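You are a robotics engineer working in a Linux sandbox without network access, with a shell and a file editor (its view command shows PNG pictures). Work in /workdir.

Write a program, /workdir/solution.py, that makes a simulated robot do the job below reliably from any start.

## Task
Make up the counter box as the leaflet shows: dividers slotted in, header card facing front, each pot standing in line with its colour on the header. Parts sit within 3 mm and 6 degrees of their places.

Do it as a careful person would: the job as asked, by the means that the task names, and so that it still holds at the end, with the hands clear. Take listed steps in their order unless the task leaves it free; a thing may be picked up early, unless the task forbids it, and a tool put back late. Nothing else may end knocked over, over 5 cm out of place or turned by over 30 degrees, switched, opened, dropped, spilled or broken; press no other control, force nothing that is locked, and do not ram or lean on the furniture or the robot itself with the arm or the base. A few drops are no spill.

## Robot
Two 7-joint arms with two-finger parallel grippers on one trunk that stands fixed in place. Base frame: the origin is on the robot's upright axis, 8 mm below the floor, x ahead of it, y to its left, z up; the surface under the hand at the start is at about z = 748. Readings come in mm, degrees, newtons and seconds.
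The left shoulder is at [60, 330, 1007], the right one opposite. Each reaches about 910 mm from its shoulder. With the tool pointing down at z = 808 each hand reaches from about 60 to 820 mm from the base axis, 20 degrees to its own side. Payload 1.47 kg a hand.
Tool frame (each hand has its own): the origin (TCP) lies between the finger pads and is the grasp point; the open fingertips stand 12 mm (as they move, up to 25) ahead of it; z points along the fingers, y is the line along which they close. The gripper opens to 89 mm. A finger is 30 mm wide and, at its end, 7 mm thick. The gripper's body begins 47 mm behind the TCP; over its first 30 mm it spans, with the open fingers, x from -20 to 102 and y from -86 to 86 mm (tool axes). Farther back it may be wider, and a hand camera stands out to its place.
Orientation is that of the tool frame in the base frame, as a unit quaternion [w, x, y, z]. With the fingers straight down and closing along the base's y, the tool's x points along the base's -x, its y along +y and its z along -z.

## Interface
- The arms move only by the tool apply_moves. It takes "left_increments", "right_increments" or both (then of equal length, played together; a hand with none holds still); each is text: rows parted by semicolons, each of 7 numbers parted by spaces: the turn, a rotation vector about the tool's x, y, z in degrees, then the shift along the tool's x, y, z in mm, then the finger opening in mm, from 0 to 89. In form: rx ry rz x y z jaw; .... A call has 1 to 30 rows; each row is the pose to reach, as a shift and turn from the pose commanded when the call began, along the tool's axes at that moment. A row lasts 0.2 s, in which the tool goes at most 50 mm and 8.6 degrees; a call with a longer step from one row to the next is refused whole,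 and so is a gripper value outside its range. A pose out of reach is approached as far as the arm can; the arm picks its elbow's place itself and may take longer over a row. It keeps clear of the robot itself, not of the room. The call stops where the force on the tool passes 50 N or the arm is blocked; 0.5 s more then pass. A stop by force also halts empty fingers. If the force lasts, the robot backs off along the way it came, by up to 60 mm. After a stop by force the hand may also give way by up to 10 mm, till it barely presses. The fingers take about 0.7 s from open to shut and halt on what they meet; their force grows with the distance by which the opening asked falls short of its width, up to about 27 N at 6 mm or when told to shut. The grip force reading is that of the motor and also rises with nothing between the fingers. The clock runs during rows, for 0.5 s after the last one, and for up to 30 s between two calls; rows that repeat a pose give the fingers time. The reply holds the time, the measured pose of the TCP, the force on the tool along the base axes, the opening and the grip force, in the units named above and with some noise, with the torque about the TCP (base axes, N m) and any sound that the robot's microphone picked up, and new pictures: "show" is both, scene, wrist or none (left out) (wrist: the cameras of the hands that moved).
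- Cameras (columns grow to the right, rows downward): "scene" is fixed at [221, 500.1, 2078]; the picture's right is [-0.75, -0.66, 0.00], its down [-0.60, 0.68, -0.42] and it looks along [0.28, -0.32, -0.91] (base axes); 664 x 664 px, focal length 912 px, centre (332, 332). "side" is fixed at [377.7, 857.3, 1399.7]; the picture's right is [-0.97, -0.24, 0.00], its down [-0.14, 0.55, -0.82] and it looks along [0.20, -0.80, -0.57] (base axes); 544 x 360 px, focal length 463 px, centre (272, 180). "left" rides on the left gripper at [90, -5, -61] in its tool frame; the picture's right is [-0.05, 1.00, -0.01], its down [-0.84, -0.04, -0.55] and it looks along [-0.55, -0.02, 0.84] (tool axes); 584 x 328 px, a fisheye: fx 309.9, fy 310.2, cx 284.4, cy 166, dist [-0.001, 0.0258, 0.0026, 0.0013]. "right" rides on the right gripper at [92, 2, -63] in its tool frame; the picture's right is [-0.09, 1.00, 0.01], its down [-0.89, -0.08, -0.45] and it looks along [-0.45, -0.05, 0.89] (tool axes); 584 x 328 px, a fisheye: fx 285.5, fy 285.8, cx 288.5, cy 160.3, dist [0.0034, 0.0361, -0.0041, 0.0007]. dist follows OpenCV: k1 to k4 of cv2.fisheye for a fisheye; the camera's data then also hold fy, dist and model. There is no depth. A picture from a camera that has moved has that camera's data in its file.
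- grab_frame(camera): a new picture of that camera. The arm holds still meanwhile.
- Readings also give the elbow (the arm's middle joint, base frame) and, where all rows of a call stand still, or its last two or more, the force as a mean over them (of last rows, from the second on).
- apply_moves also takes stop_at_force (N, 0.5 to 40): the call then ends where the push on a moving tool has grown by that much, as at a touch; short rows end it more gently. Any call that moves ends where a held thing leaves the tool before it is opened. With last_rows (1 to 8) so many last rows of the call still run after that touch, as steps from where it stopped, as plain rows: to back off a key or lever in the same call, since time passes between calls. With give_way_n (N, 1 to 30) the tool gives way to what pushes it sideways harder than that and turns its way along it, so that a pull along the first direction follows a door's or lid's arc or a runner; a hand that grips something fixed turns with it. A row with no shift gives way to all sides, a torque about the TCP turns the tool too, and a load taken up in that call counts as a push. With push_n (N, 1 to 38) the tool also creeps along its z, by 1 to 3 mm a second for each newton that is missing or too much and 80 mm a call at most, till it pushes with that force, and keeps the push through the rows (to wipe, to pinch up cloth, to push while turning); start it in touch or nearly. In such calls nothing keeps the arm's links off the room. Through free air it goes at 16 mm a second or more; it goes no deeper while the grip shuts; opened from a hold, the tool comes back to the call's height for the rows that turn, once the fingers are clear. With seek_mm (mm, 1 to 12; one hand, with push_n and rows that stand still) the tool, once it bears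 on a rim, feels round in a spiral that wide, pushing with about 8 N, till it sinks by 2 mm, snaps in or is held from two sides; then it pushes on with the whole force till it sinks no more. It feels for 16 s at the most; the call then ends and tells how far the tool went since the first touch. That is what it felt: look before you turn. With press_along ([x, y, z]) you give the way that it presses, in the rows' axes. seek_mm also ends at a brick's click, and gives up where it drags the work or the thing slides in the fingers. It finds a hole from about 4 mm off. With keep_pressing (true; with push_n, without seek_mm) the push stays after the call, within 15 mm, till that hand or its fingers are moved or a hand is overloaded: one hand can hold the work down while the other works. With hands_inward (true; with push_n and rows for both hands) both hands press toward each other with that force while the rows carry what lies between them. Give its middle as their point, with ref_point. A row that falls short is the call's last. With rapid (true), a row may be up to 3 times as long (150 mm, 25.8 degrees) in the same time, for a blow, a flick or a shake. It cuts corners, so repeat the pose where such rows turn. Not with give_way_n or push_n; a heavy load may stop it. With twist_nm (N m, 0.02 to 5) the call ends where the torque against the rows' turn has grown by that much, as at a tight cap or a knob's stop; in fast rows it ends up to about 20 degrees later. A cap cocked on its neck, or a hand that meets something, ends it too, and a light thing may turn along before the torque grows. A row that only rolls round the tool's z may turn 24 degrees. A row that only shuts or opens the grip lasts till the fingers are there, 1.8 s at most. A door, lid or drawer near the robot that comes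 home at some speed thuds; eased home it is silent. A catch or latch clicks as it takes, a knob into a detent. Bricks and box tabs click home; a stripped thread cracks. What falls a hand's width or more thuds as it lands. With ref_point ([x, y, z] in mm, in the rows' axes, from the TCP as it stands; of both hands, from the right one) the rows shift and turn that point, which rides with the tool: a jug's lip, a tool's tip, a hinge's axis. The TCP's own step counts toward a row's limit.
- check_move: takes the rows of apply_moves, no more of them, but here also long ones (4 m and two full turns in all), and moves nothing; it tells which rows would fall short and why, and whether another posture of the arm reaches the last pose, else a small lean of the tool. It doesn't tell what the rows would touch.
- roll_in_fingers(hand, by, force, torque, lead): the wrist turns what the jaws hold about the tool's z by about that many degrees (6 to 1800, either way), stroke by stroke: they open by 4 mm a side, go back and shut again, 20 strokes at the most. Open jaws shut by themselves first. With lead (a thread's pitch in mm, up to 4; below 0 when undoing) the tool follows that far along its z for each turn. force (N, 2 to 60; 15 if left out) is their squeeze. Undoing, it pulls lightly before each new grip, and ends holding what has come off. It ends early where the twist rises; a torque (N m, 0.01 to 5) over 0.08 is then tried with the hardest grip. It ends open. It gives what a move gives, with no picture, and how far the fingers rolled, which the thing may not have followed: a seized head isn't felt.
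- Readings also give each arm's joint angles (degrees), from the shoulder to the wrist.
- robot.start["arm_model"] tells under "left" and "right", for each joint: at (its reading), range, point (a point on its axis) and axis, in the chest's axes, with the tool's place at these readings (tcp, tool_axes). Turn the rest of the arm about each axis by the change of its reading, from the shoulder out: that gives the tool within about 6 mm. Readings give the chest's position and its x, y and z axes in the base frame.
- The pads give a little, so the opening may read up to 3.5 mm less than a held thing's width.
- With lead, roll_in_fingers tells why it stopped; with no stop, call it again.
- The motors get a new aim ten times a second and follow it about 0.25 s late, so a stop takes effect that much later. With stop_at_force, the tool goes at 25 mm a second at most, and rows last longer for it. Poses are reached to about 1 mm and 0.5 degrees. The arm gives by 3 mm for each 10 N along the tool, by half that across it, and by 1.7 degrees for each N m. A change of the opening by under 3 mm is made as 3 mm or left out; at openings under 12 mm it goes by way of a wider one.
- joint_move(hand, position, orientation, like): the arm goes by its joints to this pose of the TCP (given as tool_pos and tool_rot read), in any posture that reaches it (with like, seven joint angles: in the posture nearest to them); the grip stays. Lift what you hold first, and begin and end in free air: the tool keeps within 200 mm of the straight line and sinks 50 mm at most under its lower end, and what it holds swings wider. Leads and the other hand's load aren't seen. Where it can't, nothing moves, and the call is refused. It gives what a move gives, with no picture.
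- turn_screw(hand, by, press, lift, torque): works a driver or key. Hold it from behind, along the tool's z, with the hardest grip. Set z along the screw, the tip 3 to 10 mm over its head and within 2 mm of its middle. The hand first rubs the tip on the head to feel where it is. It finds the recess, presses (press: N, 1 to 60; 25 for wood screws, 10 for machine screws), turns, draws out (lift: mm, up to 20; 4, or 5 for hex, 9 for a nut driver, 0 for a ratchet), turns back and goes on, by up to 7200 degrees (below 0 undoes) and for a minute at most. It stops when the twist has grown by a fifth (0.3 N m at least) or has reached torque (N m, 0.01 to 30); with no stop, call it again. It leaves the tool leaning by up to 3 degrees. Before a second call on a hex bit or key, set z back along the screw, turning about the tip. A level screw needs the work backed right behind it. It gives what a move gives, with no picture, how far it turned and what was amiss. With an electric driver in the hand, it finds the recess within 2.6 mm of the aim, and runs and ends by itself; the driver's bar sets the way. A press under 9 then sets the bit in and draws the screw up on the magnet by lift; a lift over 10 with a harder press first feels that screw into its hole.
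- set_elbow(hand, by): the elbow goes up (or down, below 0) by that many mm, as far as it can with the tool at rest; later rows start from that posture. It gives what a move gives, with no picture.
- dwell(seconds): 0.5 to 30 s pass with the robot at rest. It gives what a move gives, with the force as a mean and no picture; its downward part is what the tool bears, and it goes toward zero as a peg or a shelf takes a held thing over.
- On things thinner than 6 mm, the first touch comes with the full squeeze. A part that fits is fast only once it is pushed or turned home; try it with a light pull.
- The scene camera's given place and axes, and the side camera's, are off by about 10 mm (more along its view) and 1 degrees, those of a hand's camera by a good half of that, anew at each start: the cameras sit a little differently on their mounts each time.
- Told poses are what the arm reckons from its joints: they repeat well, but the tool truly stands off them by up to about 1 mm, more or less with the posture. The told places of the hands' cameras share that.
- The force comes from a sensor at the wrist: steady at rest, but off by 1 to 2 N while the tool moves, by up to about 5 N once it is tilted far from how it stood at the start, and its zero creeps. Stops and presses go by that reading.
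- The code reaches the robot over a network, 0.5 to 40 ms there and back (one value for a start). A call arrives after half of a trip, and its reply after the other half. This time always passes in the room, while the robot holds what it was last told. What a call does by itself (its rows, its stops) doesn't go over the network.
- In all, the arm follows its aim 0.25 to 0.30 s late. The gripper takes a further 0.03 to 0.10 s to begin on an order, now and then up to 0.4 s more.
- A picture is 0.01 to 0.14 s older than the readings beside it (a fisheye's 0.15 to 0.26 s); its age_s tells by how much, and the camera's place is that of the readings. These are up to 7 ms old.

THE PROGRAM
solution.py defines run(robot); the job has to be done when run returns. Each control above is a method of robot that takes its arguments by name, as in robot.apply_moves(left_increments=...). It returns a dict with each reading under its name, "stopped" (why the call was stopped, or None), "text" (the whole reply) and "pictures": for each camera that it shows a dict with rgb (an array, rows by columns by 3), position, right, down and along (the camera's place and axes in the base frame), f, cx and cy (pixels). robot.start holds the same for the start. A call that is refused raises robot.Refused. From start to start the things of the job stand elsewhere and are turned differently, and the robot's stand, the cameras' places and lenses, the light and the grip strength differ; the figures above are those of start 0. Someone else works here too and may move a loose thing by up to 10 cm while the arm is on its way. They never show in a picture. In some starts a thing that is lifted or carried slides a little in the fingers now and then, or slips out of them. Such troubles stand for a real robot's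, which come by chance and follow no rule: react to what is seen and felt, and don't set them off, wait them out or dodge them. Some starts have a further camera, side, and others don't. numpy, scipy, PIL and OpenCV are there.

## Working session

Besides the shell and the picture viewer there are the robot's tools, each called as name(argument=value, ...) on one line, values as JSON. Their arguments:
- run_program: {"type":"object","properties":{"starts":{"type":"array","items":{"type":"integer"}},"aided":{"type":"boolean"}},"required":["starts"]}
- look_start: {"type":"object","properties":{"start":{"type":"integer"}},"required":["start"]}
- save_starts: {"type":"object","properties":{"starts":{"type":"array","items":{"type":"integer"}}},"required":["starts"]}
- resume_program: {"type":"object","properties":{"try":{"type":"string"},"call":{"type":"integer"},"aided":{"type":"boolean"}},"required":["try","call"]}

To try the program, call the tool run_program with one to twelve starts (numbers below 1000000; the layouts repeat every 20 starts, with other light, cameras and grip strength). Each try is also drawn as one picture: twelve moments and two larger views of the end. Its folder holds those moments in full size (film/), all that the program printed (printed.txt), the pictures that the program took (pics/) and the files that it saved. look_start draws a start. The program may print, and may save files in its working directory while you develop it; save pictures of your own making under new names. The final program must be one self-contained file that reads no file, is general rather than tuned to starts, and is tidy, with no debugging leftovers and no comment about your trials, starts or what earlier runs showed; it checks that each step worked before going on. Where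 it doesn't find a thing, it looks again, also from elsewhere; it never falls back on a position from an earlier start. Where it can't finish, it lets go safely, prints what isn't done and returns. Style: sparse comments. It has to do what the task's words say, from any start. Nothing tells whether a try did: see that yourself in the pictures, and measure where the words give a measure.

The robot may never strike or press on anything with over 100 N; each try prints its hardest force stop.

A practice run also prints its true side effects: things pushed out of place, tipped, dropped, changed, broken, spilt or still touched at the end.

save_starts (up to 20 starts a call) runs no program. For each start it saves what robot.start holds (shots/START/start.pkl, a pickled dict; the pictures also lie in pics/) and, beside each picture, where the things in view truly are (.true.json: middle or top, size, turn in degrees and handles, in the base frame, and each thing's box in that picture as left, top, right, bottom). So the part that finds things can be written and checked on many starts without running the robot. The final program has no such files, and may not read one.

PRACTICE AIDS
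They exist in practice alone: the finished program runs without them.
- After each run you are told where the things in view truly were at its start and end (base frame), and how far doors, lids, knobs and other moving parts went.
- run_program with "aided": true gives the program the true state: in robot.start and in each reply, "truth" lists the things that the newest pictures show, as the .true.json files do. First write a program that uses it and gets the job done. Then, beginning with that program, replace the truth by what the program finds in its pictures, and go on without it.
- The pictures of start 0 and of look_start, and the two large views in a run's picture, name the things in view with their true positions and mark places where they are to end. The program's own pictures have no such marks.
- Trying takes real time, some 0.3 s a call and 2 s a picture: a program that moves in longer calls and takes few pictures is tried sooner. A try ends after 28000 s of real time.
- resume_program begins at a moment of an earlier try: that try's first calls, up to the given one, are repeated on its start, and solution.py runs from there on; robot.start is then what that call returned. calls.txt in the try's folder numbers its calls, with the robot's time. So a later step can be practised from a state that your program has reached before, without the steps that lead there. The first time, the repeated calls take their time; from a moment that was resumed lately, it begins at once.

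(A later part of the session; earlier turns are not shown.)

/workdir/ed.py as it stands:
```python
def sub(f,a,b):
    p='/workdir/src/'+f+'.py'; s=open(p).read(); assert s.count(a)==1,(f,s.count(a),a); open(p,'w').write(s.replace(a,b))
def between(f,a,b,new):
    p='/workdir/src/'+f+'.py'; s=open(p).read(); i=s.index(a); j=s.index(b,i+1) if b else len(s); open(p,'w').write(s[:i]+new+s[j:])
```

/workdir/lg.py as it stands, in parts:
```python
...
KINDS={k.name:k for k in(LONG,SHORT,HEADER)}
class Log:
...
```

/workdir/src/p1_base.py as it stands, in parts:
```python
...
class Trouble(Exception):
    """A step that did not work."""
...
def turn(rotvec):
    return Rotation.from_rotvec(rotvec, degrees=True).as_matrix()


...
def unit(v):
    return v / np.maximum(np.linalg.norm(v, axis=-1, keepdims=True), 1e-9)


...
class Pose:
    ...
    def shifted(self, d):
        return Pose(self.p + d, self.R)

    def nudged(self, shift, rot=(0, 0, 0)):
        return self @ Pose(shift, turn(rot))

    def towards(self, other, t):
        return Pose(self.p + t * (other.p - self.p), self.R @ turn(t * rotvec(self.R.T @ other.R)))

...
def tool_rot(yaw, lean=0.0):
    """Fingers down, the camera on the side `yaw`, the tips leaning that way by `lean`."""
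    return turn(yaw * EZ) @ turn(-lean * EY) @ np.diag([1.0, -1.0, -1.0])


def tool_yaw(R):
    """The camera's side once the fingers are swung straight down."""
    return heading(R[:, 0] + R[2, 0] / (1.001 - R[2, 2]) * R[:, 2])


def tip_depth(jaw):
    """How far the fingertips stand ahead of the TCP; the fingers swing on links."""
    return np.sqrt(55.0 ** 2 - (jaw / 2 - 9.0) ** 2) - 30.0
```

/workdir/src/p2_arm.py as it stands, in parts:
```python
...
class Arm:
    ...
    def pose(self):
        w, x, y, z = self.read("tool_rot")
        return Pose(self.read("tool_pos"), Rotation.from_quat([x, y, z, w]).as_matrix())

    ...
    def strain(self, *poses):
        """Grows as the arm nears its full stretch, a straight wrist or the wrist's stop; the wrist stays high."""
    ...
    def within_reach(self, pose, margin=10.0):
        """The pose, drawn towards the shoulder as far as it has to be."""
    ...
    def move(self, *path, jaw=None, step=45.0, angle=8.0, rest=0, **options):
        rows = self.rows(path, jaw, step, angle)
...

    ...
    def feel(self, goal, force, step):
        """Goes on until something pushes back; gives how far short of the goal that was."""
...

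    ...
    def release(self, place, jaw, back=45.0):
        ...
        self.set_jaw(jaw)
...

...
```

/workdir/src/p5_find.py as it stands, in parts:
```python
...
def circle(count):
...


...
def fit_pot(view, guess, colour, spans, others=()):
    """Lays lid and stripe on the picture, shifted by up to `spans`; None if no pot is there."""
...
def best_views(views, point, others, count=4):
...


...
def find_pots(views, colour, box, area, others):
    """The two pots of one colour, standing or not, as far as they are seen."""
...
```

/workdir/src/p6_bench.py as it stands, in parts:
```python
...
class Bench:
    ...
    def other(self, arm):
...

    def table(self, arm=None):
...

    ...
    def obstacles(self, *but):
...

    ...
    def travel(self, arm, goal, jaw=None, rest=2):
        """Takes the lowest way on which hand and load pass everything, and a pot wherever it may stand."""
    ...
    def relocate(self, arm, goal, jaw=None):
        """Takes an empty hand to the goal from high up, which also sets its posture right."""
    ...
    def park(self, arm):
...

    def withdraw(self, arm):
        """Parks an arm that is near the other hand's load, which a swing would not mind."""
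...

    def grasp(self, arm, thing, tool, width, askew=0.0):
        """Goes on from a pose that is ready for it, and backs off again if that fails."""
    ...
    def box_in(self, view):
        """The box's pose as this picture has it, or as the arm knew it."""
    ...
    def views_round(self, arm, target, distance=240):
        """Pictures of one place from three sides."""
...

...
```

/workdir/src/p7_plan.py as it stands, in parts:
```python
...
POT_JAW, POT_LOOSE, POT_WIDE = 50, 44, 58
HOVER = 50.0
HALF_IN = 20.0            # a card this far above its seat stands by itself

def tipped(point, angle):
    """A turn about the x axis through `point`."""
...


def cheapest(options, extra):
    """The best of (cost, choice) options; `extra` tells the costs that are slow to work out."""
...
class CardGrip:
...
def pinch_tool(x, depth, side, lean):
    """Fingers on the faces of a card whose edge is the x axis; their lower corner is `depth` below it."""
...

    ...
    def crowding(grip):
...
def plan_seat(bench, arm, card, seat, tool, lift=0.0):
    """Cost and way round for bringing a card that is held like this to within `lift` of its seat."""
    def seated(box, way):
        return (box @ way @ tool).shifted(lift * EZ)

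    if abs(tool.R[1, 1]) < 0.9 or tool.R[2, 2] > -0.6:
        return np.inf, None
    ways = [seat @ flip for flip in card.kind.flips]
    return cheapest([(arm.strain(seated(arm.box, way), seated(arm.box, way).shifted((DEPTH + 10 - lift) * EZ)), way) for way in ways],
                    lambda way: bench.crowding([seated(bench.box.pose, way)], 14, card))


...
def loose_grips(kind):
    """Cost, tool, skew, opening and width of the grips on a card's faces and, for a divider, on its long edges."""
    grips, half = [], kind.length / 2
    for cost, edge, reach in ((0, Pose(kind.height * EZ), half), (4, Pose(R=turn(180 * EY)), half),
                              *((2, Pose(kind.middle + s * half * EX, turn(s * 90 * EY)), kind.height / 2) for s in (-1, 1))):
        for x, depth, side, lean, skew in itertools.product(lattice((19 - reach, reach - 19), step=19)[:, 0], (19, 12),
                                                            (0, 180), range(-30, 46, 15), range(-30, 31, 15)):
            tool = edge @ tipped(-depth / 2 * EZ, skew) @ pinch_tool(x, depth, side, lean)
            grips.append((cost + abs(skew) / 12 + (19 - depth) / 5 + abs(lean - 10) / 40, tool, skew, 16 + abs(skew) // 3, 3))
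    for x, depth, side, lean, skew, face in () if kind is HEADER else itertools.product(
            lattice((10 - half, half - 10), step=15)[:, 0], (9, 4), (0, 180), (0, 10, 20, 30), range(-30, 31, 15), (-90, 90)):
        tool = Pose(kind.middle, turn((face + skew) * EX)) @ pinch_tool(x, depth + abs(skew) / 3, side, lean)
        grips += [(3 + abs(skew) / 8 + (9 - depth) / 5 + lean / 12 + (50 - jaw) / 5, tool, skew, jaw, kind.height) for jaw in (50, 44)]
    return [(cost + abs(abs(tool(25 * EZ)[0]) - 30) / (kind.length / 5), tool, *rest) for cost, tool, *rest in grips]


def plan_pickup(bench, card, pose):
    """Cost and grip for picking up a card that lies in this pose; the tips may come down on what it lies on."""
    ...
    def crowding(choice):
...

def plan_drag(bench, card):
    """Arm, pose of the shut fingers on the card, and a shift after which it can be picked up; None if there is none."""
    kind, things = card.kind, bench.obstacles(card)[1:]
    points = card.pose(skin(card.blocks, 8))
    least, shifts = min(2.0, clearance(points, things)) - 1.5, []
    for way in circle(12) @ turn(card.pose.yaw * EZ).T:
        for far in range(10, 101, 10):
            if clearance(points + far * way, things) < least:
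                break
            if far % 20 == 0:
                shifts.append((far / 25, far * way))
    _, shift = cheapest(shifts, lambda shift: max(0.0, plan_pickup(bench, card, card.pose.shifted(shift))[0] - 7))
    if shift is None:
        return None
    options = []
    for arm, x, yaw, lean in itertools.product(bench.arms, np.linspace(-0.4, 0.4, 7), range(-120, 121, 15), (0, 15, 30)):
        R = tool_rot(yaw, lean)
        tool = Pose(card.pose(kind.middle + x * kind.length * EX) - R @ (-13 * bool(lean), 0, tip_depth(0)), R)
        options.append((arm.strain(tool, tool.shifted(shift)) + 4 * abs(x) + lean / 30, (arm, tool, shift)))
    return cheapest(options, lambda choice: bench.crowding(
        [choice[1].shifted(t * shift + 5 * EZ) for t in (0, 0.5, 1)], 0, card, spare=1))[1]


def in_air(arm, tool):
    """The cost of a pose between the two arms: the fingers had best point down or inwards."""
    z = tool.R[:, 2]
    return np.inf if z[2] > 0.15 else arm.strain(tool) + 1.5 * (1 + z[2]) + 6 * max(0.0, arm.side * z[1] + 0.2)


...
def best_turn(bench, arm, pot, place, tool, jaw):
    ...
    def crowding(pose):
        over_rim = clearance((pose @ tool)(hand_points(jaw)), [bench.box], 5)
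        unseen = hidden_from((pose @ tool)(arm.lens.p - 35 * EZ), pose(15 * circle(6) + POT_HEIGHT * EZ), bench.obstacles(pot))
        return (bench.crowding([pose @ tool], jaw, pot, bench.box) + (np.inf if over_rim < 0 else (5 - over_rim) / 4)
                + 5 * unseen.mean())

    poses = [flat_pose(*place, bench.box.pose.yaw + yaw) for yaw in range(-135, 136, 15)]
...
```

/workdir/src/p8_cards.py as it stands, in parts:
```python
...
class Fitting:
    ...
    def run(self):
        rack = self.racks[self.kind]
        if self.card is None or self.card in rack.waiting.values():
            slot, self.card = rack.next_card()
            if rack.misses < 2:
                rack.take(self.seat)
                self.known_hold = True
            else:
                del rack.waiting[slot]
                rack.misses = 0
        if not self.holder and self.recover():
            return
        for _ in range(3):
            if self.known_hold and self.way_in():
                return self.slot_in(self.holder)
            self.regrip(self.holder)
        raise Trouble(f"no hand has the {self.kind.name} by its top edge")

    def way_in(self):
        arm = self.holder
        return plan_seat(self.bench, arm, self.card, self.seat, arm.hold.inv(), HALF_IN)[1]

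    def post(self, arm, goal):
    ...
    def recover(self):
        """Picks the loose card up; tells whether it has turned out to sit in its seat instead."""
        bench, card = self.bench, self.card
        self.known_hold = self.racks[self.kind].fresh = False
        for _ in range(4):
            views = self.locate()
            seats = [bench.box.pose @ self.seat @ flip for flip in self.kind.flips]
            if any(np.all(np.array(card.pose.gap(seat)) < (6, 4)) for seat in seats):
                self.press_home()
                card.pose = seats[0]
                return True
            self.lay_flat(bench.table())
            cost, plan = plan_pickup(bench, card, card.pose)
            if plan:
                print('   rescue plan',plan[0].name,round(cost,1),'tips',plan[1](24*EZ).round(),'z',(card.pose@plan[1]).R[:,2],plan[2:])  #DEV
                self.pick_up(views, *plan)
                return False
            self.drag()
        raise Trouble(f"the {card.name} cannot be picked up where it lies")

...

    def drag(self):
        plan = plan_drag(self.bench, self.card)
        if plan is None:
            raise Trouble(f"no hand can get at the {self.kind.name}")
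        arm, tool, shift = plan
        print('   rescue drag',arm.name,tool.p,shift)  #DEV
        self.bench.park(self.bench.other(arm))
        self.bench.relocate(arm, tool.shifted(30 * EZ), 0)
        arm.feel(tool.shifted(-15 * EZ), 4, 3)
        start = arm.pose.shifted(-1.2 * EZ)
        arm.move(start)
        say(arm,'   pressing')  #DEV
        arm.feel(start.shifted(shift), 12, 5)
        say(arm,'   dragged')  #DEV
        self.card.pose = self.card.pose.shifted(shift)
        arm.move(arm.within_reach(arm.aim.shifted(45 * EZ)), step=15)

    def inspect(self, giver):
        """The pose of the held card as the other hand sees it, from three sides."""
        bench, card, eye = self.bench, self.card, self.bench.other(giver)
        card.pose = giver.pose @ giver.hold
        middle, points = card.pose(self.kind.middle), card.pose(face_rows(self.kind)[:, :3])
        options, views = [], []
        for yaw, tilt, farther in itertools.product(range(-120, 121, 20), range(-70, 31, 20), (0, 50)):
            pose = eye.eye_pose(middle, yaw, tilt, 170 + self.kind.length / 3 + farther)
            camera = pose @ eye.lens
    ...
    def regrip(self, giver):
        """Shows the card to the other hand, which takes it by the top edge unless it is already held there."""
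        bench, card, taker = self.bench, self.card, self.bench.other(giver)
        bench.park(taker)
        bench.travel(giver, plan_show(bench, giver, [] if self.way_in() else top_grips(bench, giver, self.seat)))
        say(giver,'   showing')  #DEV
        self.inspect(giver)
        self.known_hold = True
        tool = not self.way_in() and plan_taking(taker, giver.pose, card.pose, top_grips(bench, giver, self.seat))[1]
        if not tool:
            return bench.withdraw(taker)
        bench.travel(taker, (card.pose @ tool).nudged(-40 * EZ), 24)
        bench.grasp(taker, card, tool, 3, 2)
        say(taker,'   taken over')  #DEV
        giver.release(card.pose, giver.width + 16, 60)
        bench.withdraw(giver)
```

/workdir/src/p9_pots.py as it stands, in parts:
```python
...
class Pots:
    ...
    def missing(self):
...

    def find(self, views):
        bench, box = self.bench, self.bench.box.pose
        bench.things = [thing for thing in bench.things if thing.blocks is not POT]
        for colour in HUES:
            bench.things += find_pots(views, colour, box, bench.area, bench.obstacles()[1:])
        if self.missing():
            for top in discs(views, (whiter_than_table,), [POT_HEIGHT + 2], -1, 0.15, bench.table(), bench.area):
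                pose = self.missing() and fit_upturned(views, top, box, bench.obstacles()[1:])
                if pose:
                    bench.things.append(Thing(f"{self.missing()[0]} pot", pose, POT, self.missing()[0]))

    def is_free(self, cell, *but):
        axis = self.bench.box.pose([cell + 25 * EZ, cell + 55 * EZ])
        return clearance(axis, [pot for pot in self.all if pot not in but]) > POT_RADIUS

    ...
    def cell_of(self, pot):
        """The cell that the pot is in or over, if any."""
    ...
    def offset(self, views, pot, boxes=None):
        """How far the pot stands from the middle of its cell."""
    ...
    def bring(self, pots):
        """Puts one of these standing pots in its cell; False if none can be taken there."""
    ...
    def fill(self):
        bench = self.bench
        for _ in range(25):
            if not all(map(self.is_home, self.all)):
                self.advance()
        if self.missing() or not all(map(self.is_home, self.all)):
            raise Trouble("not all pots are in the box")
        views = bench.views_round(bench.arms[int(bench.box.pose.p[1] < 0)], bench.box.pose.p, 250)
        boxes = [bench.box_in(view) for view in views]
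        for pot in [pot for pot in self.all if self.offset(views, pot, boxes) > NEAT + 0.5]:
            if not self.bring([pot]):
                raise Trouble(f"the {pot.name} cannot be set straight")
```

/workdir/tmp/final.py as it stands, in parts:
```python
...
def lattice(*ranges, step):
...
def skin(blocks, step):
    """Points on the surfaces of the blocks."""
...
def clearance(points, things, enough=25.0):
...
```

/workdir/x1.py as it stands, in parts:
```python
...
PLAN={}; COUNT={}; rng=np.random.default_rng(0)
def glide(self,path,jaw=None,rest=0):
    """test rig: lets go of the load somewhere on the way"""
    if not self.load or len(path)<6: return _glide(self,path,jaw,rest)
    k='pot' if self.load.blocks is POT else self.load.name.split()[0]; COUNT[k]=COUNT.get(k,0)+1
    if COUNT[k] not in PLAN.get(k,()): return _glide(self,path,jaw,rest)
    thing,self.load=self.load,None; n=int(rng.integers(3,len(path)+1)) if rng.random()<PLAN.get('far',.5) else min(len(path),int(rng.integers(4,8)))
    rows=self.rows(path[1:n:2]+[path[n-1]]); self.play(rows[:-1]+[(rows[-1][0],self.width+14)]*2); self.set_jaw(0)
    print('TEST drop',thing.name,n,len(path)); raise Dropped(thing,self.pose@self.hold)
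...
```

View /workdir/tmp/a.png

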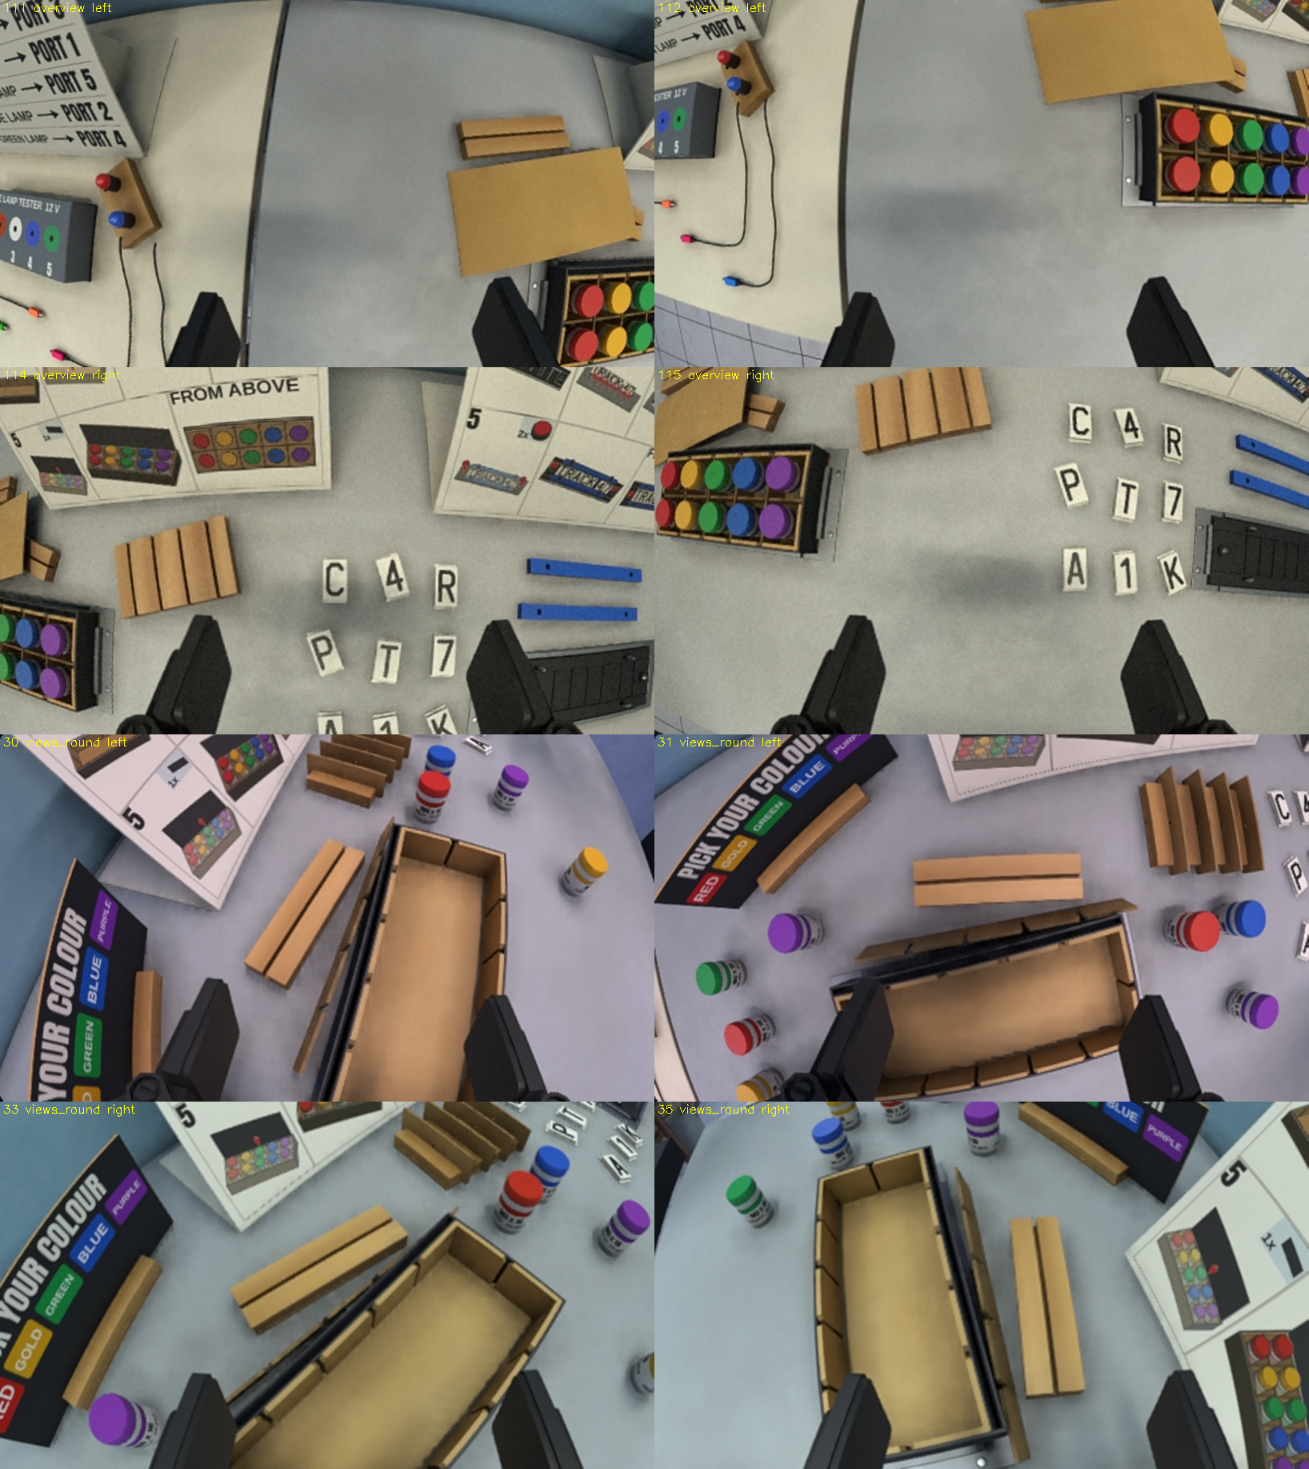

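```bash
cd /workdir && python - <<'E'
from ed import *
between('p7_plan',"def plan_drag(","def in_air(",'''def plan_poke(bench, card, shift):
    """Cost, arm and pose of the shut fingers from which they push the card by `shift`."""
    way, middle = unit(shift), card.kind.middle
    edges = card.pose([0 * EZ, 2 * middle, *(middle + s * card.kind.length / 2 * EX for s in (-1, 1))])
    edge, options = edges[np.argmin(edges @ way)], []
    for arm, yaw, lean, aside in itertools.product(bench.arms, range(-120, 121, 15), (0, 15, 30), (0, -11, 11)):
        R = tool_rot(yaw, lean)
        tips = lattice((-15, 15), (-7, 7), [tip_depth(0)] * 2, step=30) @ R.T
        lowest = tips[tips[:, 2] < tips[:, 2].min() + 1].mean(0)
        place = edge + aside * np.cross(EZ, way) - (POKE_GAP + np.max((tips - lowest) @ way)) * way
        tool = Pose(np.r_[place[:2], max(bench.table(), edge[2] - 10)] - lowest, R)
        options.append((arm.strain(tool, tool.shifted(shift)) + lean / 30 + abs(aside) / 8, (arm, tool, shift)))
    return cheapest(options, lambda choice: bench.crowding(
        [choice[1].shifted(t * shift + 4 * EZ) for t in (0, 0.5, 1)], 0, card, spare=1))


def plan_push(bench, card):
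    """Arm, pose of the shut fingers, and a push after which the card can be picked up; None if there is none."""
    points, things = card.pose(skin(card.blocks, 8)), bench.obstacles(card)[1:]
    least, options = min(2.0, clearance(points, things)) - 3, []
    for way, far in itertools.product(circle(4) @ turn(card.pose.yaw * EZ).T, (20, 40, 60, 90)):
        if all(clearance(points + gone * way, things) > least for gone in range(10, far + 1, 10)):
            cost, choice = plan_poke(bench, card, far * way)
            options.append((cost + far / 25, choice))
    return cheapest(options, lambda choice: plan_pickup(bench, card, card.pose.shifted(choice[2]))[0])[1]


''')
sub('p7_plan',"HOVER = 50.0\n","HOVER, POKE_GAP = 50.0, 8.0\n")
between('p8_cards',"    def drag(self):","    def inspect(",'''    def push(self):
        plan = plan_push(self.bench, self.card)
        if plan is None:
            raise Trouble(f"no hand can get at the {self.kind.name}")
        arm, tool, shift = plan
        print('   rescue push',arm.name,tool.p,shift)  #DEV
        self.bench.park(self.bench.other(arm))
        self.bench.relocate(arm, tool.shifted(40 * EZ), 0)
        if arm.feel(tool, 4, 3):
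            arm.move(arm.pose.shifted(1.2 * EZ))
        start = arm.aim
        arm.feel(start.shifted(shift + POKE_GAP * unit(shift)), 8, 5)
        say(arm,'   pushed')  #DEV
        self.card.pose = self.card.pose.shifted(shift)
        arm.move(arm.aim.towards(start, 0.2), arm.within_reach(arm.aim.shifted(50 * EZ)), step=15)

''')
sub('p8_cards',"self.drag()","self.push()")
sub('p7_plan',"""        for x, depth, side, lean, skew in itertools.product(lattice((19 - reach, reach - 19), step=19)[:, 0], (19, 12),
                                                            (0, 180), range(-30, 46, 15), range(-30, 31, 15)):
            tool = edge @ tipped(-depth / 2 * EZ, skew) @ pinch_tool(x, depth, side, lean)
            grips.append((cost + abs(skew) / 12 + (19 - depth) / 5 + abs(lean - 10) / 40, tool, skew, 16 + abs(skew) // 3, 3))
""","""        places = [-reach, *lattice((19 - reach, reach - 19), step=19)[:, 0], reach]
        for x, depth, side, lean, skew in itertools.product(places, (19, 12), (0, 180), range(-30, 46, 15), skews):
            tool = edge @ tipped(-depth / 2 * EZ, skew) @ pinch_tool(x, depth, side, lean)
            doubt = abs(skew) / 12 + (19 - depth) / 5 + abs(lean - 10) / 40 + 4 * (abs(x) == reach)
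            grips.append((cost + doubt, tool, skew, 16 + abs(skew) // 3, 3))
""")
sub('p7_plan',"grips, half = [], kind.length / 2","grips, half, skews = [], kind.length / 2, range(-30, 31, 15)")
sub('p7_plan',"(0, 10, 20, 30), range(-30, 31, 15), (-90, 90))","(0, 10, 20, 30), skews, (-90, 90))")
sub('p7_plan',"    if abs(tool.R[1, 1]) < 0.9 or tool.R[2, 2] > -0.6:","    if abs(tool.R[1, 1]) < 0.9 or tool.R[2, 2] > -0.6 or abs(tool(tip_depth(3) * EZ)[0]) > card.kind.length / 2 - 7:")
sub('p7_plan',"""        return (bench.crowding([pose @ tool], jaw, pot, bench.box) + (np.inf if over_rim < 0 else (5 - over_rim) / 4)
                + 5 * unseen.mean())
""","""        cost = bench.crowding([pose @ tool], jaw, pot, bench.box)
        if cost == np.inf and jaw == POT_LOOSE:
            cost = 10 + 8 * bench.crowding([pose @ tool], jaw, pot, bench.box, spare=3)
        return cost + (np.inf if over_rim < 0 else (5 - over_rim) / 4) + 5 * unseen.mean()
""")
sub('p8_cards',"""        if not tool:
            return bench.withdraw(taker)
        bench.travel(taker, (card.pose @ tool).nudged(-40 * EZ), 24)
        bench.grasp(taker, card, tool, 3, 2)
        say(taker,'   taken over')  #DEV
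        giver.release(card.pose, giver.width + 16, 60)
        bench.withdraw(giver)
""","""        if tool:
            bench.travel(taker, (card.pose @ tool).nudged(-40 * EZ), 24)
            bench.grasp(taker, card, tool, 3, 2)
            say(taker,'   taken over')  #DEV
            giver.release(card.pose, giver.width + 16, 60)
        arm = self.holder
        bench.withdraw(bench.other(arm))
        if self.way_in():
            bench.travel(arm, arm.box.nudged((DEPTH + HOVER) * EZ) @ self.way_in() @ arm.hold.inv())
""")
between('p9_pots',"    def find(self, views):","        if self.missing():\n            for top",'''    def find(self, views):
        bench, box, placed = self.bench, self.bench.box.pose, [pot for pot in self.all if self.cell_of(pot)]
        bench.things = [thing for thing in bench.things if thing.blocks is not POT]
        for colour in HUES:
            bench.things += find_pots(views, colour, box, bench.area, bench.obstacles()[1:])
        for pot in placed:
            if pot.kind in self.missing() and self.is_free(CELLS[self.cell_of(pot)]) and self.shows(views, pot):
                bench.things.append(pot)
''')
sub('p9_pots',"    def is_free(self, cell, *but):",'''    def shows(self, views, pot):
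        """Whether most of the pictures have the pot's outline where it last stood."""
        others = self.bench.obstacles(pot)[1:]
        near = best_views(views, pot.pose(POT_HEIGHT * EZ), others)
        return sum(fit_pot(view, pot.pose, pot.kind, (3, 3, 0), others) is not None for view in near) > 2

    def is_free(self, cell, *but):''')
between('p9_pots',"        views = bench.views_round(bench.arms[int(bench.box.pose.p[1] < 0)]",None,'''        for _ in range(3):
            views = bench.views_round(bench.arms[int(bench.box.pose.p[1] < 0)], bench.box.pose.p, 250)
            boxes = [bench.box_in(view) for view in views]
            untidy = [pot for pot in self.all if self.offset(views, pot, boxes) > NEAT + 0.5]
            if not untidy:
                return
            for pot in untidy:
                self.bring([pot])
        raise Trouble(f"the {untidy[0].name} cannot be set straight")
''')
E
cat > t37.py <<'E'
"""pickup and push plans at logged card rescues"""
from lg import *
for run in sys.argv[1:]:
    L=Log(run); last=None
    for i in range(17,len(L)):
        for n,p,R in L.L[i]['things']:
            if n in KINDS and Pose(p,R).tilt>8 and not L.L[i]['hold'] and (last is None or np.linalg.norm(p-last)>4) and any(t['name']==n and np.linalg.norm(Pose(p,R)(KINDS[n].middle)-t['centre'])<4 for t in L.L[i]['truth']):
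                last=p; b=L.bench(i)[0]; c=[t for t in b.things if np.allclose(t.pose.p,p)][0]; t0=time.time()
                cost,g=plan_pickup(b,c,c.pose); t1=time.time(); q=plan_push(b,c)
                print(run,i,n,c.pose(c.kind.middle).round(),round(c.pose.tilt),'pick',round(cost,1),g and (g[0].name,g[1](24*EZ).round(),g[2:]),'push',q and (q[0].name,q[1].p.round(),round(tool_yaw(q[1].R)),q[2].round(),round(plan_pickup(b,c,c.pose.shifted(q[2]))[0],1)),'%.1f %.1f s'%(t1-t0,time.time()-t1))
E
python t37.py 022_start124 022_start128 022_start111 022_start122 022_start123 022_start126
```

```text
022_start124 42 long divider [ 690. -132.  755.] 27 pick 7.4 ('right', array([-134.,    0.,   19.]), (0, 16, 3)) push ('left', array([719.,  16., 774.]), 0, array([ -1., -20.,   0.]), np.float64(2.8)) 0.5 3.8 s
022_start128 36 long divider [688. -60. 764.] 25 pick 7.2 ('right', array([-134.,    0.,   19.]), (0, 16, 3)) push ('right', array([712.,  83., 784.]), 75, array([ -2., -20.,   0.]), np.float64(2.6)) 0.2 6.9 s
022_start111 36 long divider [672.  -1. 779.] 128 pick 3.7 ('right', array([66.,  9., 19.]), (0, 50, 38.0)) push ('left', array([700., 153., 817.]), -75, array([ -4., -20.,   0.]), np.float64(3.7)) 0.3 3.4 s
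022_start111 140 header card [785. 108. 756.] 89 pick 10.0 ('right', array([-130.,   -1.,   89.]), (30, 26, 3)) push ('right', array([804., -48., 793.]), 30, array([-2., 20.,  0.]), np.float64(8.8)) 0.4 1.1 s
022_start122 36 long divider [738.  41. 749.] 90 pick 8.0 ('left', array([125.,  -1.,  19.]), (0, 50, 38.0)) push None 0.2 2.3 s
022_start122 55 long divider [746.  41. 749.] 90 pick 11.1 ('left', array([125.,  -1.,  19.]), (0, 44, 38.0)) push None 0.3 1.5 s
022_start122 135 header card [812. 146. 773.] 78 pick 3.3 ('left', array([ 27.,   3., 111.]), (30, 26, 3)) push ('left', array([758.,   8., 803.]), -60, array([ 7., 19.,  0.]), np.float64(3.2)) 0.1 0.8 s
022_start123 36 long divider [658.  -1. 775.] 87 pick 6.7 ('left', array([110.,   1.,  19.]), (0, 50, 38.0)) push ('left', array([682., 163., 815.]), -60, array([ -3., -20.,   0.]), np.float64(6.6)) 0.5 4.9 s
022_start123 55 long divider [650.  -1. 775.] 87 pick 5.8 ('left', array([81.,  6., 19.]), (0, 50, 38.0)) push ('right', array([614.,   1., 790.]), 75, array([20., -2.,  0.]), np.float64(6.6)) 0.9 7.1 s
022_start123 132 header card [744. 179. 782.] 66 pick 1.4 ('right', array([ 26.,   1., 111.]), (15, 21, 3)) push ('left', array([765., 338., 789.]), -45, array([ -2., -20.,   0.]), np.float64(1.4)) 0.1 0.9 s
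022_start126 36 long divider [ 628. -164.  794.] 90 pick 4.2 ('right', array([37.,  4., 19.]), (0, 50, 38.0)) push ('right', array([ 585., -157.,  809.]), -30, array([20., -3.,  0.]), np.float64(3.2)) 0.4 8.5 s
022_start126 113 header card [902.  53. 757.] 101 pick 8.6 ('left', array([97., -5., 17.]), (-30, 26, 3)) push ('left', array([837., 202., 775.]), -15, array([  8., -18.,   0.]), np.float64(8.9)) 0.1 0.7 s
```

```bash
cd /workdir && sed -i 's/int(rng.integers(4,8))/int(rng.integers(3,6))/' x1.py && cat >> x1.py <<'E'
_pp=exp.plan_pickup; FORCE=[None]
def pp(b,c,pose):
    if FORCE[0] is None:
        FORCE[0]=1
        if rng.random()<PLAN.get('push',0): print('TEST force push'); return np.inf,None
    return _pp(b,c,pose)
exp.plan_pickup=pp
E
echo '{"plan":{"long":[1],"far":0.1,"push":0.4},"skip":["short","pots","header"]}' > tmp/x1.json; python -c "import x1"
```

```text
(no output)
```

run_program(starts=[124,128,129,130,132,133,134,135], aided=true)

```text
start 124: the program ran to its end; ended at 455 s after 290 calls; force stops 0; side effects: none; picture: runs/023_start124/film.png
truly, at the start (base frame, mm): long divider middle [737.0, -149.0, 762.0], turned 75.0 degrees; short divider middle [742.0, -341.0, 762.0], turned 166.0 degrees; short divider middle [733.0, -375.0, 762.0], turned 166.0 degrees; short divider middle [724.0, -410.0, 762.0], turned 166.0 degrees; short divider middle [715.0, -445.0, 762.0], turned 166.0 degrees; header card middle [860.0, 37.0, 806.0], turned -70.0 degrees; red bolt pot middle [663.0, 178.0, 766.0], turned -92.0 degrees; red bolt pot middle [631.0, -318.0, 766.0], turned -76.0 degrees; gold bolt pot middle [425.0, -259.0, 766.0], turned -33.0 degrees; gold bolt pot middle [592.0, 200.0, 766.0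], turned 47.0 degrees; green bolt pot middle [464.0, 73.0, 766.0], turned 135.0 degrees; green bolt pot middle [738.0, 197.0, 766.0], turned 88.0 degrees; blue bolt pot middle [622.0, -385.0, 766.0], turned 134.0 degrees; blue bolt pot middle [578.0, 120.0, 766.0], turned 139.0 degrees; purple bolt pot middle [752.0, 62.0, 766.0], turned -167.0 degrees; purple bolt pot middle [516.0, -384.0, 766.0], turned -113.0 degrees
truly, at the end (base frame, mm): long divider middle [616.0, -101.0, 763.0], turned -94.0 degrees; short divider middle [742.0, -341.0, 762.0], turned 166.0 degrees; short divider middle [733.0, -375.0, 762.0], turned 166.0 degrees; short divider middle [724.0, -410.0, 762.0], turned 166.0 degrees; short divider middle [715.0, -445.0, 762.0], turned 166.0 degrees; header card middle [860.0, 37.0, 806.0], turned -70.0 degrees; red bolt pot middle [663.0, 178.0, 766.0], turned -92.0 degrees; red bolt pot middle [631.0, -318.0, 766.0], turned -76.0 degrees; gold bolt pot middle [425.0, -259.0, 766.0], turned -33.0 degrees; gold bolt pot middle [592.0, 200.0, 766.0], turned 47.0 degrees; green bolt pot middle [464.0, 73.0, 766.0], turned 135.0 degrees; green bolt pot middle [738.0, 197.0, 766.0], turned 88.0 degrees; blue bolt pot middle [622.0, -385.0, 766.0], turned 134.0 degrees; blue bolt pot middle [578.0, 120.0, 766.0], turned 139.0 degrees; purple bolt pot middle [752.0, 62.0, 766.0], turned -167.0 degrees; purple bolt pot middle [516.0, -384.0, 766.0], turned -113.0 degrees
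END ok BAD long 312.7 short 26.0 head 450.8/2deg pot 584.2 pots 10

start 128: the program ran to its end; ended at 848 s after 545 calls; force stops 0; side effects: none; picture: runs/023_start128/film.png
truly, at the start (base frame, mm): long divider middle [762.0, -84.0, 771.0], turned 84.0 degrees; short divider middle [742.0, -258.0, 771.0], turned 171.0 degrees; short divider middle [736.0, -294.0, 771.0], turned -8.0 degrees; short divider middle [731.0, -329.0, 771.0], turned 171.0 degrees; short divider middle [726.0, -365.0, 771.0], turned 171.0 degrees; header card middle [823.0, 199.0, 815.0], turned -99.0 degrees; red bolt pot middle [671.0, 258.0, 775.0], turned -95.0 degrees; red bolt pot middle [635.0, -235.0, 775.0], turned -55.0 degrees; gold bolt pot middle [484.0, -118.0, 775.0], turned -38.0 degrees; gold bolt pot middle [470.0, 182.0, 775.0], turned -12.0 degrees; green bolt pot middle [565.0, 200.0, 775.0], turned 83.0 degrees; green bolt pot middle [742.0, 240.0, 775.0], turned 96.0 degrees; blue bolt pot middle [606.0, -322.0, 775.0], turned 143.0 degrees; blue bolt pot middle [670.0, 177.0, 775.0], turned 169.0 degrees; purple bolt pot middle [747.0, 118.0, 775.0], turned -158.0 degrees; purple bolt pot middle [482.0, -295.0, 775.0], turned -95.0 degrees
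truly, at the end (base frame, mm): long divider middle [702.0, -64.0, 755.0], turned 85.0 degrees; short divider middle [742.0, -258.0, 771.0], turned 171.0 degrees; short divider middle [736.0, -294.0, 771.0], turned -8.0 degrees; short divider middle [731.0, -329.0, 771.0], turned 171.0 degrees; short divider middle [726.0, -365.0, 771.0], turned 171.0 degrees; header card middle [823.0, 199.0, 815.0], turned -99.0 degrees; red bolt pot middle [671.0, 258.0, 775.0], turned -95.0 degrees; red bolt pot middle [635.0, -235.0, 775.0], turned -55.0 degrees; gold bolt pot middle [484.0, -118.0, 775.0], turned -38.0 degrees; gold bolt pot middle [470.0, 182.0, 775.0], turned -12.0 degrees; green bolt pot middle [565.0, 200.0, 775.0], turned 83.0 degrees; green bolt pot middle [742.0, 240.0, 775.0], turned 96.0 degrees; blue bolt pot middle [606.0, -322.0, 775.0], turned 143.0 degrees; blue bolt pot middle [670.0, 177.0, 775.0], turned 169.0 degrees; purple bolt pot middle [747.0, 118.0, 775.0], turned -158.0 degrees; purple bolt pot middle [482.0, -295.0, 775.0], turned -95.0 degrees
END ok BAD long 250.0/69deg short 25.4 head 520.2/2deg pot 548.7 pots 10

start 129: the program ran to its end; ended at 378 s after 235 calls; force stops 0; side effects: none; picture: runs/023_start129/film.png
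truly, at the start (base frame, mm): long divider middle [748.0, 0.0, 772.0], turned 100.0 degrees; short divider middle [771.0, -226.0, 772.0], turned -179.0 degrees; short divider middle [772.0, -262.0, 772.0], turned -178.0 degrees; short divider middle [773.0, -298.0, 772.0], turned -178.0 degrees; short divider middle [775.0, -334.0, 772.0], turned -178.0 degrees; header card middle [784.0, 182.0, 816.0], turned -80.0 degrees; red bolt pot middle [622.0, 265.0, 776.0], turned -63.0 degrees; red bolt pot middle [679.0, -225.0, 776.0], turned -27.0 degrees; gold bolt pot middle [483.0, -234.0, 776.0], turned -30.0 degrees; gold bolt pot middle [488.0, 138.0, 776.0], turned -7.0 degrees; green bolt pot middle [491.0, 28.0, 776.0], turned 96.0 degrees; green bolt pot middle [713.0, 287.0, 776.0], turned 52.0 degrees; blue bolt pot middle [660.0, -359.0, 776.0], turned 170.0 degrees; blue bolt pot middle [589.0, 206.0, 776.0], turned -166.0 degrees; purple bolt pot middle [682.0, 213.0, 776.0], turned -150.0 degrees; purple bolt pot middle [466.0, -293.0, 776.0], turned -97.0 degrees
truly, at the end (base frame, mm): long divider middle [621.0, -33.0, 773.0], turned 93.0 degrees; short divider middle [771.0, -226.0, 772.0], turned -179.0 degrees; short divider middle [772.0, -262.0, 772.0], turned -178.0 degrees; short divider middle [773.0, -298.0, 772.0], turned -178.0 degrees; short divider middle [775.0, -334.0, 772.0], turned -178.0 degrees; header card middle [784.0, 182.0, 816.0], turned -80.0 degrees; red bolt pot middle [622.0, 265.0, 776.0], turned -63.0 degrees; red bolt pot middle [679.0, -225.0, 776.0], turned -27.0 degrees; gold bolt pot middle [483.0, -234.0, 776.0], turned -30.0 degrees; gold bolt pot middle [488.0, 138.0, 776.0], turned -7.0 degrees;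 green bolt pot middle [491.0, 28.0, 776.0], turned 96.0 degrees; green bolt pot middle [713.0, 287.0, 776.0], turned 52.0 degrees; blue bolt pot middle [660.0, -359.0, 776.0], turned 170.0 degrees; blue bolt pot middle [589.0, 206.0, 776.0], turned -166.0 degrees; purple bolt pot middle [682.0, 213.0, 776.0], turned -150.0 degrees; purple bolt pot middle [466.0, -293.0, 776.0], turned -97.0 degrees
END ok BAD long 289.9 short 25.5 head 462.4/2deg pot 603.8 pots 10

start 130: the program ran to its end; ended at 300 s after 195 calls; force stops 0; side effects: none; picture: runs/023_start130/film.png
truly, at the start (base frame, mm): long divider middle [739.0, -147.0, 773.0], turned 78.0 degrees; short divider middle [703.0, -343.0, 773.0], turned -178.0 degrees; short divider middle [704.0, -379.0, 773.0], turned -178.0 degrees; short divider middle [705.0, -415.0, 773.0], turned -178.0 degrees; short divider middle [706.0, -451.0, 773.0], turned -178.0 degrees; header card middle [838.0, 69.0, 816.0], turned -90.0 degrees; red bolt pot middle [684.0, 167.0, 777.0], turned -99.0 degrees; red bolt pot middle [612.0, -341.0, 777.0], turned -80.0 degrees; gold bolt pot middle [460.0, -322.0, 777.0], turned -74.0 degrees; gold bolt pot middle [527.0, 116.0, 777.0], turned -9.0 degrees; green bolt pot middle [510.0, 36.0, 777.0], turned -77.0 degrees; green bolt pot middle [752.0, 127.0, 777.0], turned 96.0 degrees; blue bolt pot middle [609.0, -411.0, 777.0], turned 110.0 degrees; blue bolt pot middle [623.0, 90.0, 777.0], turned 136.0 degrees; purple bolt pot middle [760.0, 58.0, 777.0], turned 175.0 degrees; purple bolt pot middle [535.0, -394.0, 777.0], turned -145.0 degrees
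truly, at the end (base frame, mm): long divider middle [615.0, -137.0, 774.0], turned 81.0 degrees; short divider middle [703.0, -343.0, 773.0], turned -178.0 degrees; short divider middle [704.0, -379.0, 773.0], turned -178.0 degrees; short divider middle [705.0, -415.0, 773.0], turned -178.0 degrees; short divider middle [706.0, -451.0, 773.0], turned -178.0 degrees; header card middle [838.0, 69.0, 816.0], turned -90.0 degrees; red bolt pot middle [684.0, 167.0, 777.0], turned -99.0 degrees; red bolt pot middle [612.0, -341.0, 777.0], turned -80.0 degrees; gold bolt pot middle [460.0, -322.0, 777.0], turned -74.0 degrees; gold bolt pot middle [527.0, 116.0, 777.0], turned -9.0 degrees; green bolt pot middle [510.0, 36.0, 777.0], turned -77.0 degrees; green bolt pot middle [752.0, 127.0, 777.0], turned 96.0 degrees; blue bolt pot middle [609.0, -411.0, 777.0], turned 110.0 degrees; blue bolt pot middle [623.0, 90.0, 777.0], turned 136.0 degrees; purple bolt pot middle [760.0, 58.0, 777.0], turned 175.0 degrees; purple bolt pot middle [535.0, -394.0, 777.0], turned -145.0 degrees
END ok BAD long 275.0 short 25.5 head 470.1/2deg pot 560.9 pots 10

start 132: the program ran to its end; ended at 360 s after 223 calls; force stops 0; side effects: none; picture: runs/023_start132/film.png
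truly, at the start (base frame, mm): long divider middle [712.0, -23.0, 771.0], turned 82.0 degrees; short divider middle [735.0, -200.0, 771.0], turned -172.0 degrees; short divider middle [740.0, -235.0, 771.0], turned -172.0 degrees; short divider middle [745.0, -271.0, 771.0], turned -172.0 degrees; short divider middle [750.0, -307.0, 771.0], turned -172.0 degrees; header card middle [775.0, 196.0, 814.0], turned -67.0 degrees; red bolt pot middle [599.0, 262.0, 775.0], turned -90.0 degrees; red bolt pot middle [621.0, -209.0, 775.0], turned -42.0 degrees; gold bolt pot middle [476.0, -154.0, 775.0], turned -26.0 degrees; gold bolt pot middle [430.0, 163.0, 775.0], turned 25.0 degrees; green bolt pot middle [443.0, 66.0, 775.0], turned 93.0 degrees; green bolt pot middle [674.0, 280.0, 775.0], turned 122.0 degrees; blue bolt pot middle [627.0, -295.0, 775.0], turned 132.0 degrees; blue bolt pot middle [613.0, 202.0, 775.0], turned -176.0 degrees; purple bolt pot middle [675.0, 217.0, 775.0], turned -153.0 degrees; purple bolt pot middle [486.0, -248.0, 775.0], turned -136.0 degrees
truly, at the end (base frame, mm): long divider middle [594.0, -14.0, 772.0], turned 92.0 degrees; short divider middle [735.0, -200.0, 771.0], turned -172.0 degrees; short divider middle [740.0, -235.0, 771.0], turned -172.0 degrees; short divider middle [745.0, -271.0, 771.0], turned -172.0 degrees; short divider middle [750.0, -307.0, 771.0], turned -172.0 degrees; header card middle [775.0, 196.0, 814.0], turned -67.0 degrees; red bolt pot middle [599.0, 262.0, 775.0], turned -90.0 degrees; red bolt pot middle [621.0, -209.0, 775.0], turned -42.0 degrees; gold bolt pot middle [476.0, -154.0, 775.0], turned -26.0 degrees; gold bolt pot middle [430.0, 163.0, 775.0], turned 25.0 degrees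; green bolt pot middle [443.0, 66.0, 775.0], turned 93.0 degrees; green bolt pot middle [674.0, 280.0, 775.0], turned 122.0 degrees; blue bolt pot middle [627.0, -295.0, 775.0], turned 132.0 degrees; blue bolt pot middle [613.0, 202.0, 775.0], turned -176.0 degrees; purple bolt pot middle [675.0, 217.0, 775.0], turned -153.0 degrees; purple bolt pot middle [486.0, -248.0, 775.0], turned -136.0 degrees
END ok BAD long 281.6 short 25.7 head 441.7/2deg pot 581.6 pots 10

start 133: the program ran to its end; ended at 1226 s after 685 calls; force stops 0; side effects: none; picture: runs/023_start133/film.png
truly, at the start (base frame, mm): long divider middle [754.0, -152.0, 765.0], turned 93.0 degrees; short divider middle [727.0, -391.0, 765.0], turned 173.0 degrees; short divider middle [723.0, -426.0, 765.0], turned 173.0 degrees; short divider middle [718.0, -462.0, 765.0], turned 173.0 degrees; short divider middle [714.0, -498.0, 765.0], turned 173.0 degrees; header card middle [887.0, 28.0, 809.0], turned -100.0 degrees; red bolt pot middle [678.0, 170.0, 769.0], turned -176.0 degrees; red bolt pot middle [618.0, -349.0, 769.0], turned -61.0 degrees; gold bolt pot middle [472.0, -301.0, 769.0], turned -37.0 degrees; gold bolt pot middle [497.0, 42.0, 769.0], turned 50.0 degrees; green bolt pot middle [592.0, 107.0, 769.0], turned 77.0 degrees; green bolt pot middle [810.0, 129.0, 769.0], turned 127.0 degrees; blue bolt pot middle [611.0, -436.0, 769.0], turned 168.0 degrees; blue bolt pot middle [662.0, 108.0, 769.0], turned -174.0 degrees; purple bolt pot middle [745.0, 64.0, 769.0], turned -176.0 degrees; purple bolt pot middle [547.0, -414.0, 769.0], turned -152.0 degrees
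truly, at the end (base frame, mm): long divider middle [703.0, -142.0, 767.0], turned 87.0 degrees; short divider middle [727.0, -391.0, 765.0], turned 173.0 degrees; short divider middle [723.0, -426.0, 765.0], turned 173.0 degrees; short divider middle [718.0, -462.0, 765.0], turned 173.0 degrees; short divider middle [714.0, -498.0, 765.0], turned 173.0 degrees; header card middle [887.0, 28.0, 809.0], turned -100.0 degrees; red bolt pot middle [678.0, 170.0, 769.0], turned -176.0 degrees; red bolt pot middle [618.0, -349.0, 769.0], turned -61.0 degrees; gold bolt pot middle [472.0, -301.0, 769.0], turned -37.0 degrees; gold bolt pot middle [497.0, 42.0, 769.0], turned 50.0 degrees; green bolt pot middle [592.0, 107.0, 769.0], turned 77.0 degrees; green bolt pot middle [810.0, 129.0, 769.0], turned 127.0 degrees; blue bolt pot middle [611.0, -436.0, 769.0], turned 168.0 degrees; blue bolt pot middle [662.0, 108.0, 769.0], turned -174.0 degrees; purple bolt pot middle [745.0, 64.0, 769.0], turned -176.0 degrees; purple bolt pot middle [547.0, -414.0, 769.0], turned -152.0 degrees
END ok BAD long 302.8/7deg short 25.9 head 491.4/2deg pot 613.6 pots 10

start 134: the program ran to its end; ended at 320 s after 194 calls; force stops 0; side effects: none; picture: runs/023_start134/film.png
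truly, at the start (base frame, mm): long divider middle [776.0, -254.0, 770.0], turned 91.0 degrees; short divider middle [729.0, -451.0, 770.0], turned 158.0 degrees; short divider middle [715.0, -484.0, 770.0], turned 158.0 degrees; short divider middle [702.0, -518.0, 770.0], turned 158.0 degrees; short divider middle [688.0, -551.0, 770.0], turned 158.0 degrees; header card middle [871.0, -54.0, 814.0], turned -100.0 degrees; red bolt pot middle [711.0, 99.0, 774.0], turned -71.0 degrees; red bolt pot middle [609.0, -401.0, 774.0], turned -60.0 degrees; gold bolt pot middle [477.0, -348.0, 774.0], turned -36.0 degrees; gold bolt pot middle [646.0, 61.0, 774.0], turned 15.0 degrees; green bolt pot middle [557.0, -17.0, 774.0], turned -26.0 degrees; green bolt pot middle [781.0, 42.0, 774.0], turned 118.0 degrees; blue bolt pot middle [611.0, -492.0, 774.0], turned 117.0 degrees; blue bolt pot middle [682.0, 18.0, 774.0], turned 52.0 degrees; purple bolt pot middle [751.0, -23.0, 774.0], turned 130.0 degrees; purple bolt pot middle [470.0, -484.0, 774.0], turned -174.0 degrees
truly, at the end (base frame, mm): long divider middle [627.0, -205.0, 771.0], turned -102.0 degrees; short divider middle [729.0, -451.0, 770.0], turned 158.0 degrees; short divider middle [715.0, -484.0, 770.0], turned 158.0 degrees; short divider middle [702.0, -518.0, 770.0], turned 158.0 degrees; short divider middle [688.0, -551.0, 770.0], turned 158.0 degrees; header card middle [871.0, -54.0, 814.0], turned -100.0 degrees; red bolt pot middle [711.0, 99.0, 774.0], turned -71.0 degrees; red bolt pot middle [609.0, -401.0, 774.0], turned -60.0 degrees; gold bolt pot middle [477.0, -348.0, 774.0], turned -36.0 degrees; gold bolt pot middle [646.0, 61.0, 774.0], turned 15.0 degrees; green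 bolt pot middle [557.0, -17.0, 774.0], turned -26.0 degrees; green bolt pot middle [781.0, 42.0, 774.0], turned 118.0 degrees; blue bolt pot middle [611.0, -492.0, 774.0], turned 117.0 degrees; blue bolt pot middle [682.0, 18.0, 774.0], turned 52.0 degrees; purple bolt pot middle [751.0, -23.0, 774.0], turned 130.0 degrees; purple bolt pot middle [470.0, -484.0, 774.0], turned -174.0 degrees
END ok BAD long 307.0 short 25.5 head 481.6/2deg pot 576.2 pots 10

start 135: the program ran to its end; ended at 296 s after 189 calls; force stops 0; side effects: none; picture: runs/023_start135/film.png
truly, at the start (base frame, mm): long divider middle [739.0, -31.0, 769.0], turned 85.0 degrees; short divider middle [746.0, -227.0, 769.0], turned 177.0 degrees; short divider middle [744.0, -262.0, 769.0], turned 177.0 degrees; short divider middle [742.0, -298.0, 769.0], turned 177.0 degrees; short divider middle [740.0, -334.0, 769.0], turned 177.0 degrees; header card middle [845.0, 159.0, 812.0], turned -95.0 degrees; red bolt pot middle [662.0, 254.0, 773.0], turned -110.0 degrees; red bolt pot middle [631.0, -222.0, 773.0], turned 113.0 degrees; gold bolt pot middle [473.0, -211.0, 773.0], turned -15.0 degrees; gold bolt pot middle [585.0, 260.0, 773.0], turned 12.0 degrees; green bolt pot middle [514.0, 115.0, 773.0], turned 55.0 degrees; green bolt pot middle [759.0, 299.0, 773.0], turned 89.0 degrees; blue bolt pot middle [625.0, -312.0, 773.0], turned -54.0 degrees; blue bolt pot middle [558.0, 211.0, 773.0], turned 174.0 degrees; purple bolt pot middle [738.0, 171.0, 773.0], turned -168.0 degrees; purple bolt pot middle [554.0, -245.0, 773.0], turned -145.0 degrees
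truly, at the end (base frame, mm): long divider middle [624.0, -24.0, 770.0], turned 87.0 degrees; short divider middle [746.0, -227.0, 769.0], turned 177.0 degrees; short divider middle [744.0, -262.0, 769.0], turned 177.0 degrees; short divider middle [742.0, -298.0, 769.0], turned 177.0 degrees; short divider middle [740.0, -334.0, 769.0], turned 177.0 degrees; header card middle [845.0, 159.0, 812.0], turned -95.0 degrees; red bolt pot middle [662.0, 254.0, 773.0], turned -110.0 degrees; red bolt pot middle [631.0, -222.0, 773.0], turned 113.0 degrees; gold bolt pot middle [473.0, -211.0, 773.0], turned -15.0 degrees; gold bolt pot middle [585.0, 260.0, 773.0], turned 12.0 degrees; green bolt pot middle [514.0, 115.0, 773.0], turned 55.0 degrees; green bolt pot middle [759.0, 299.0, 773.0], turned 89.0 degrees; blue bolt pot middle [625.0, -312.0, 773.0], turned -54.0 degrees; blue bolt pot middle [558.0, 211.0, 773.0], turned 174.0 degrees; purple bolt pot middle [738.0, 171.0, 773.0], turned -168.0 degrees; purple bolt pot middle [554.0, -245.0, 773.0], turned -145.0 degrees
END ok BAD long 282.5 short 26.2 head 444.6/2deg pot 579.4 pots 10
```

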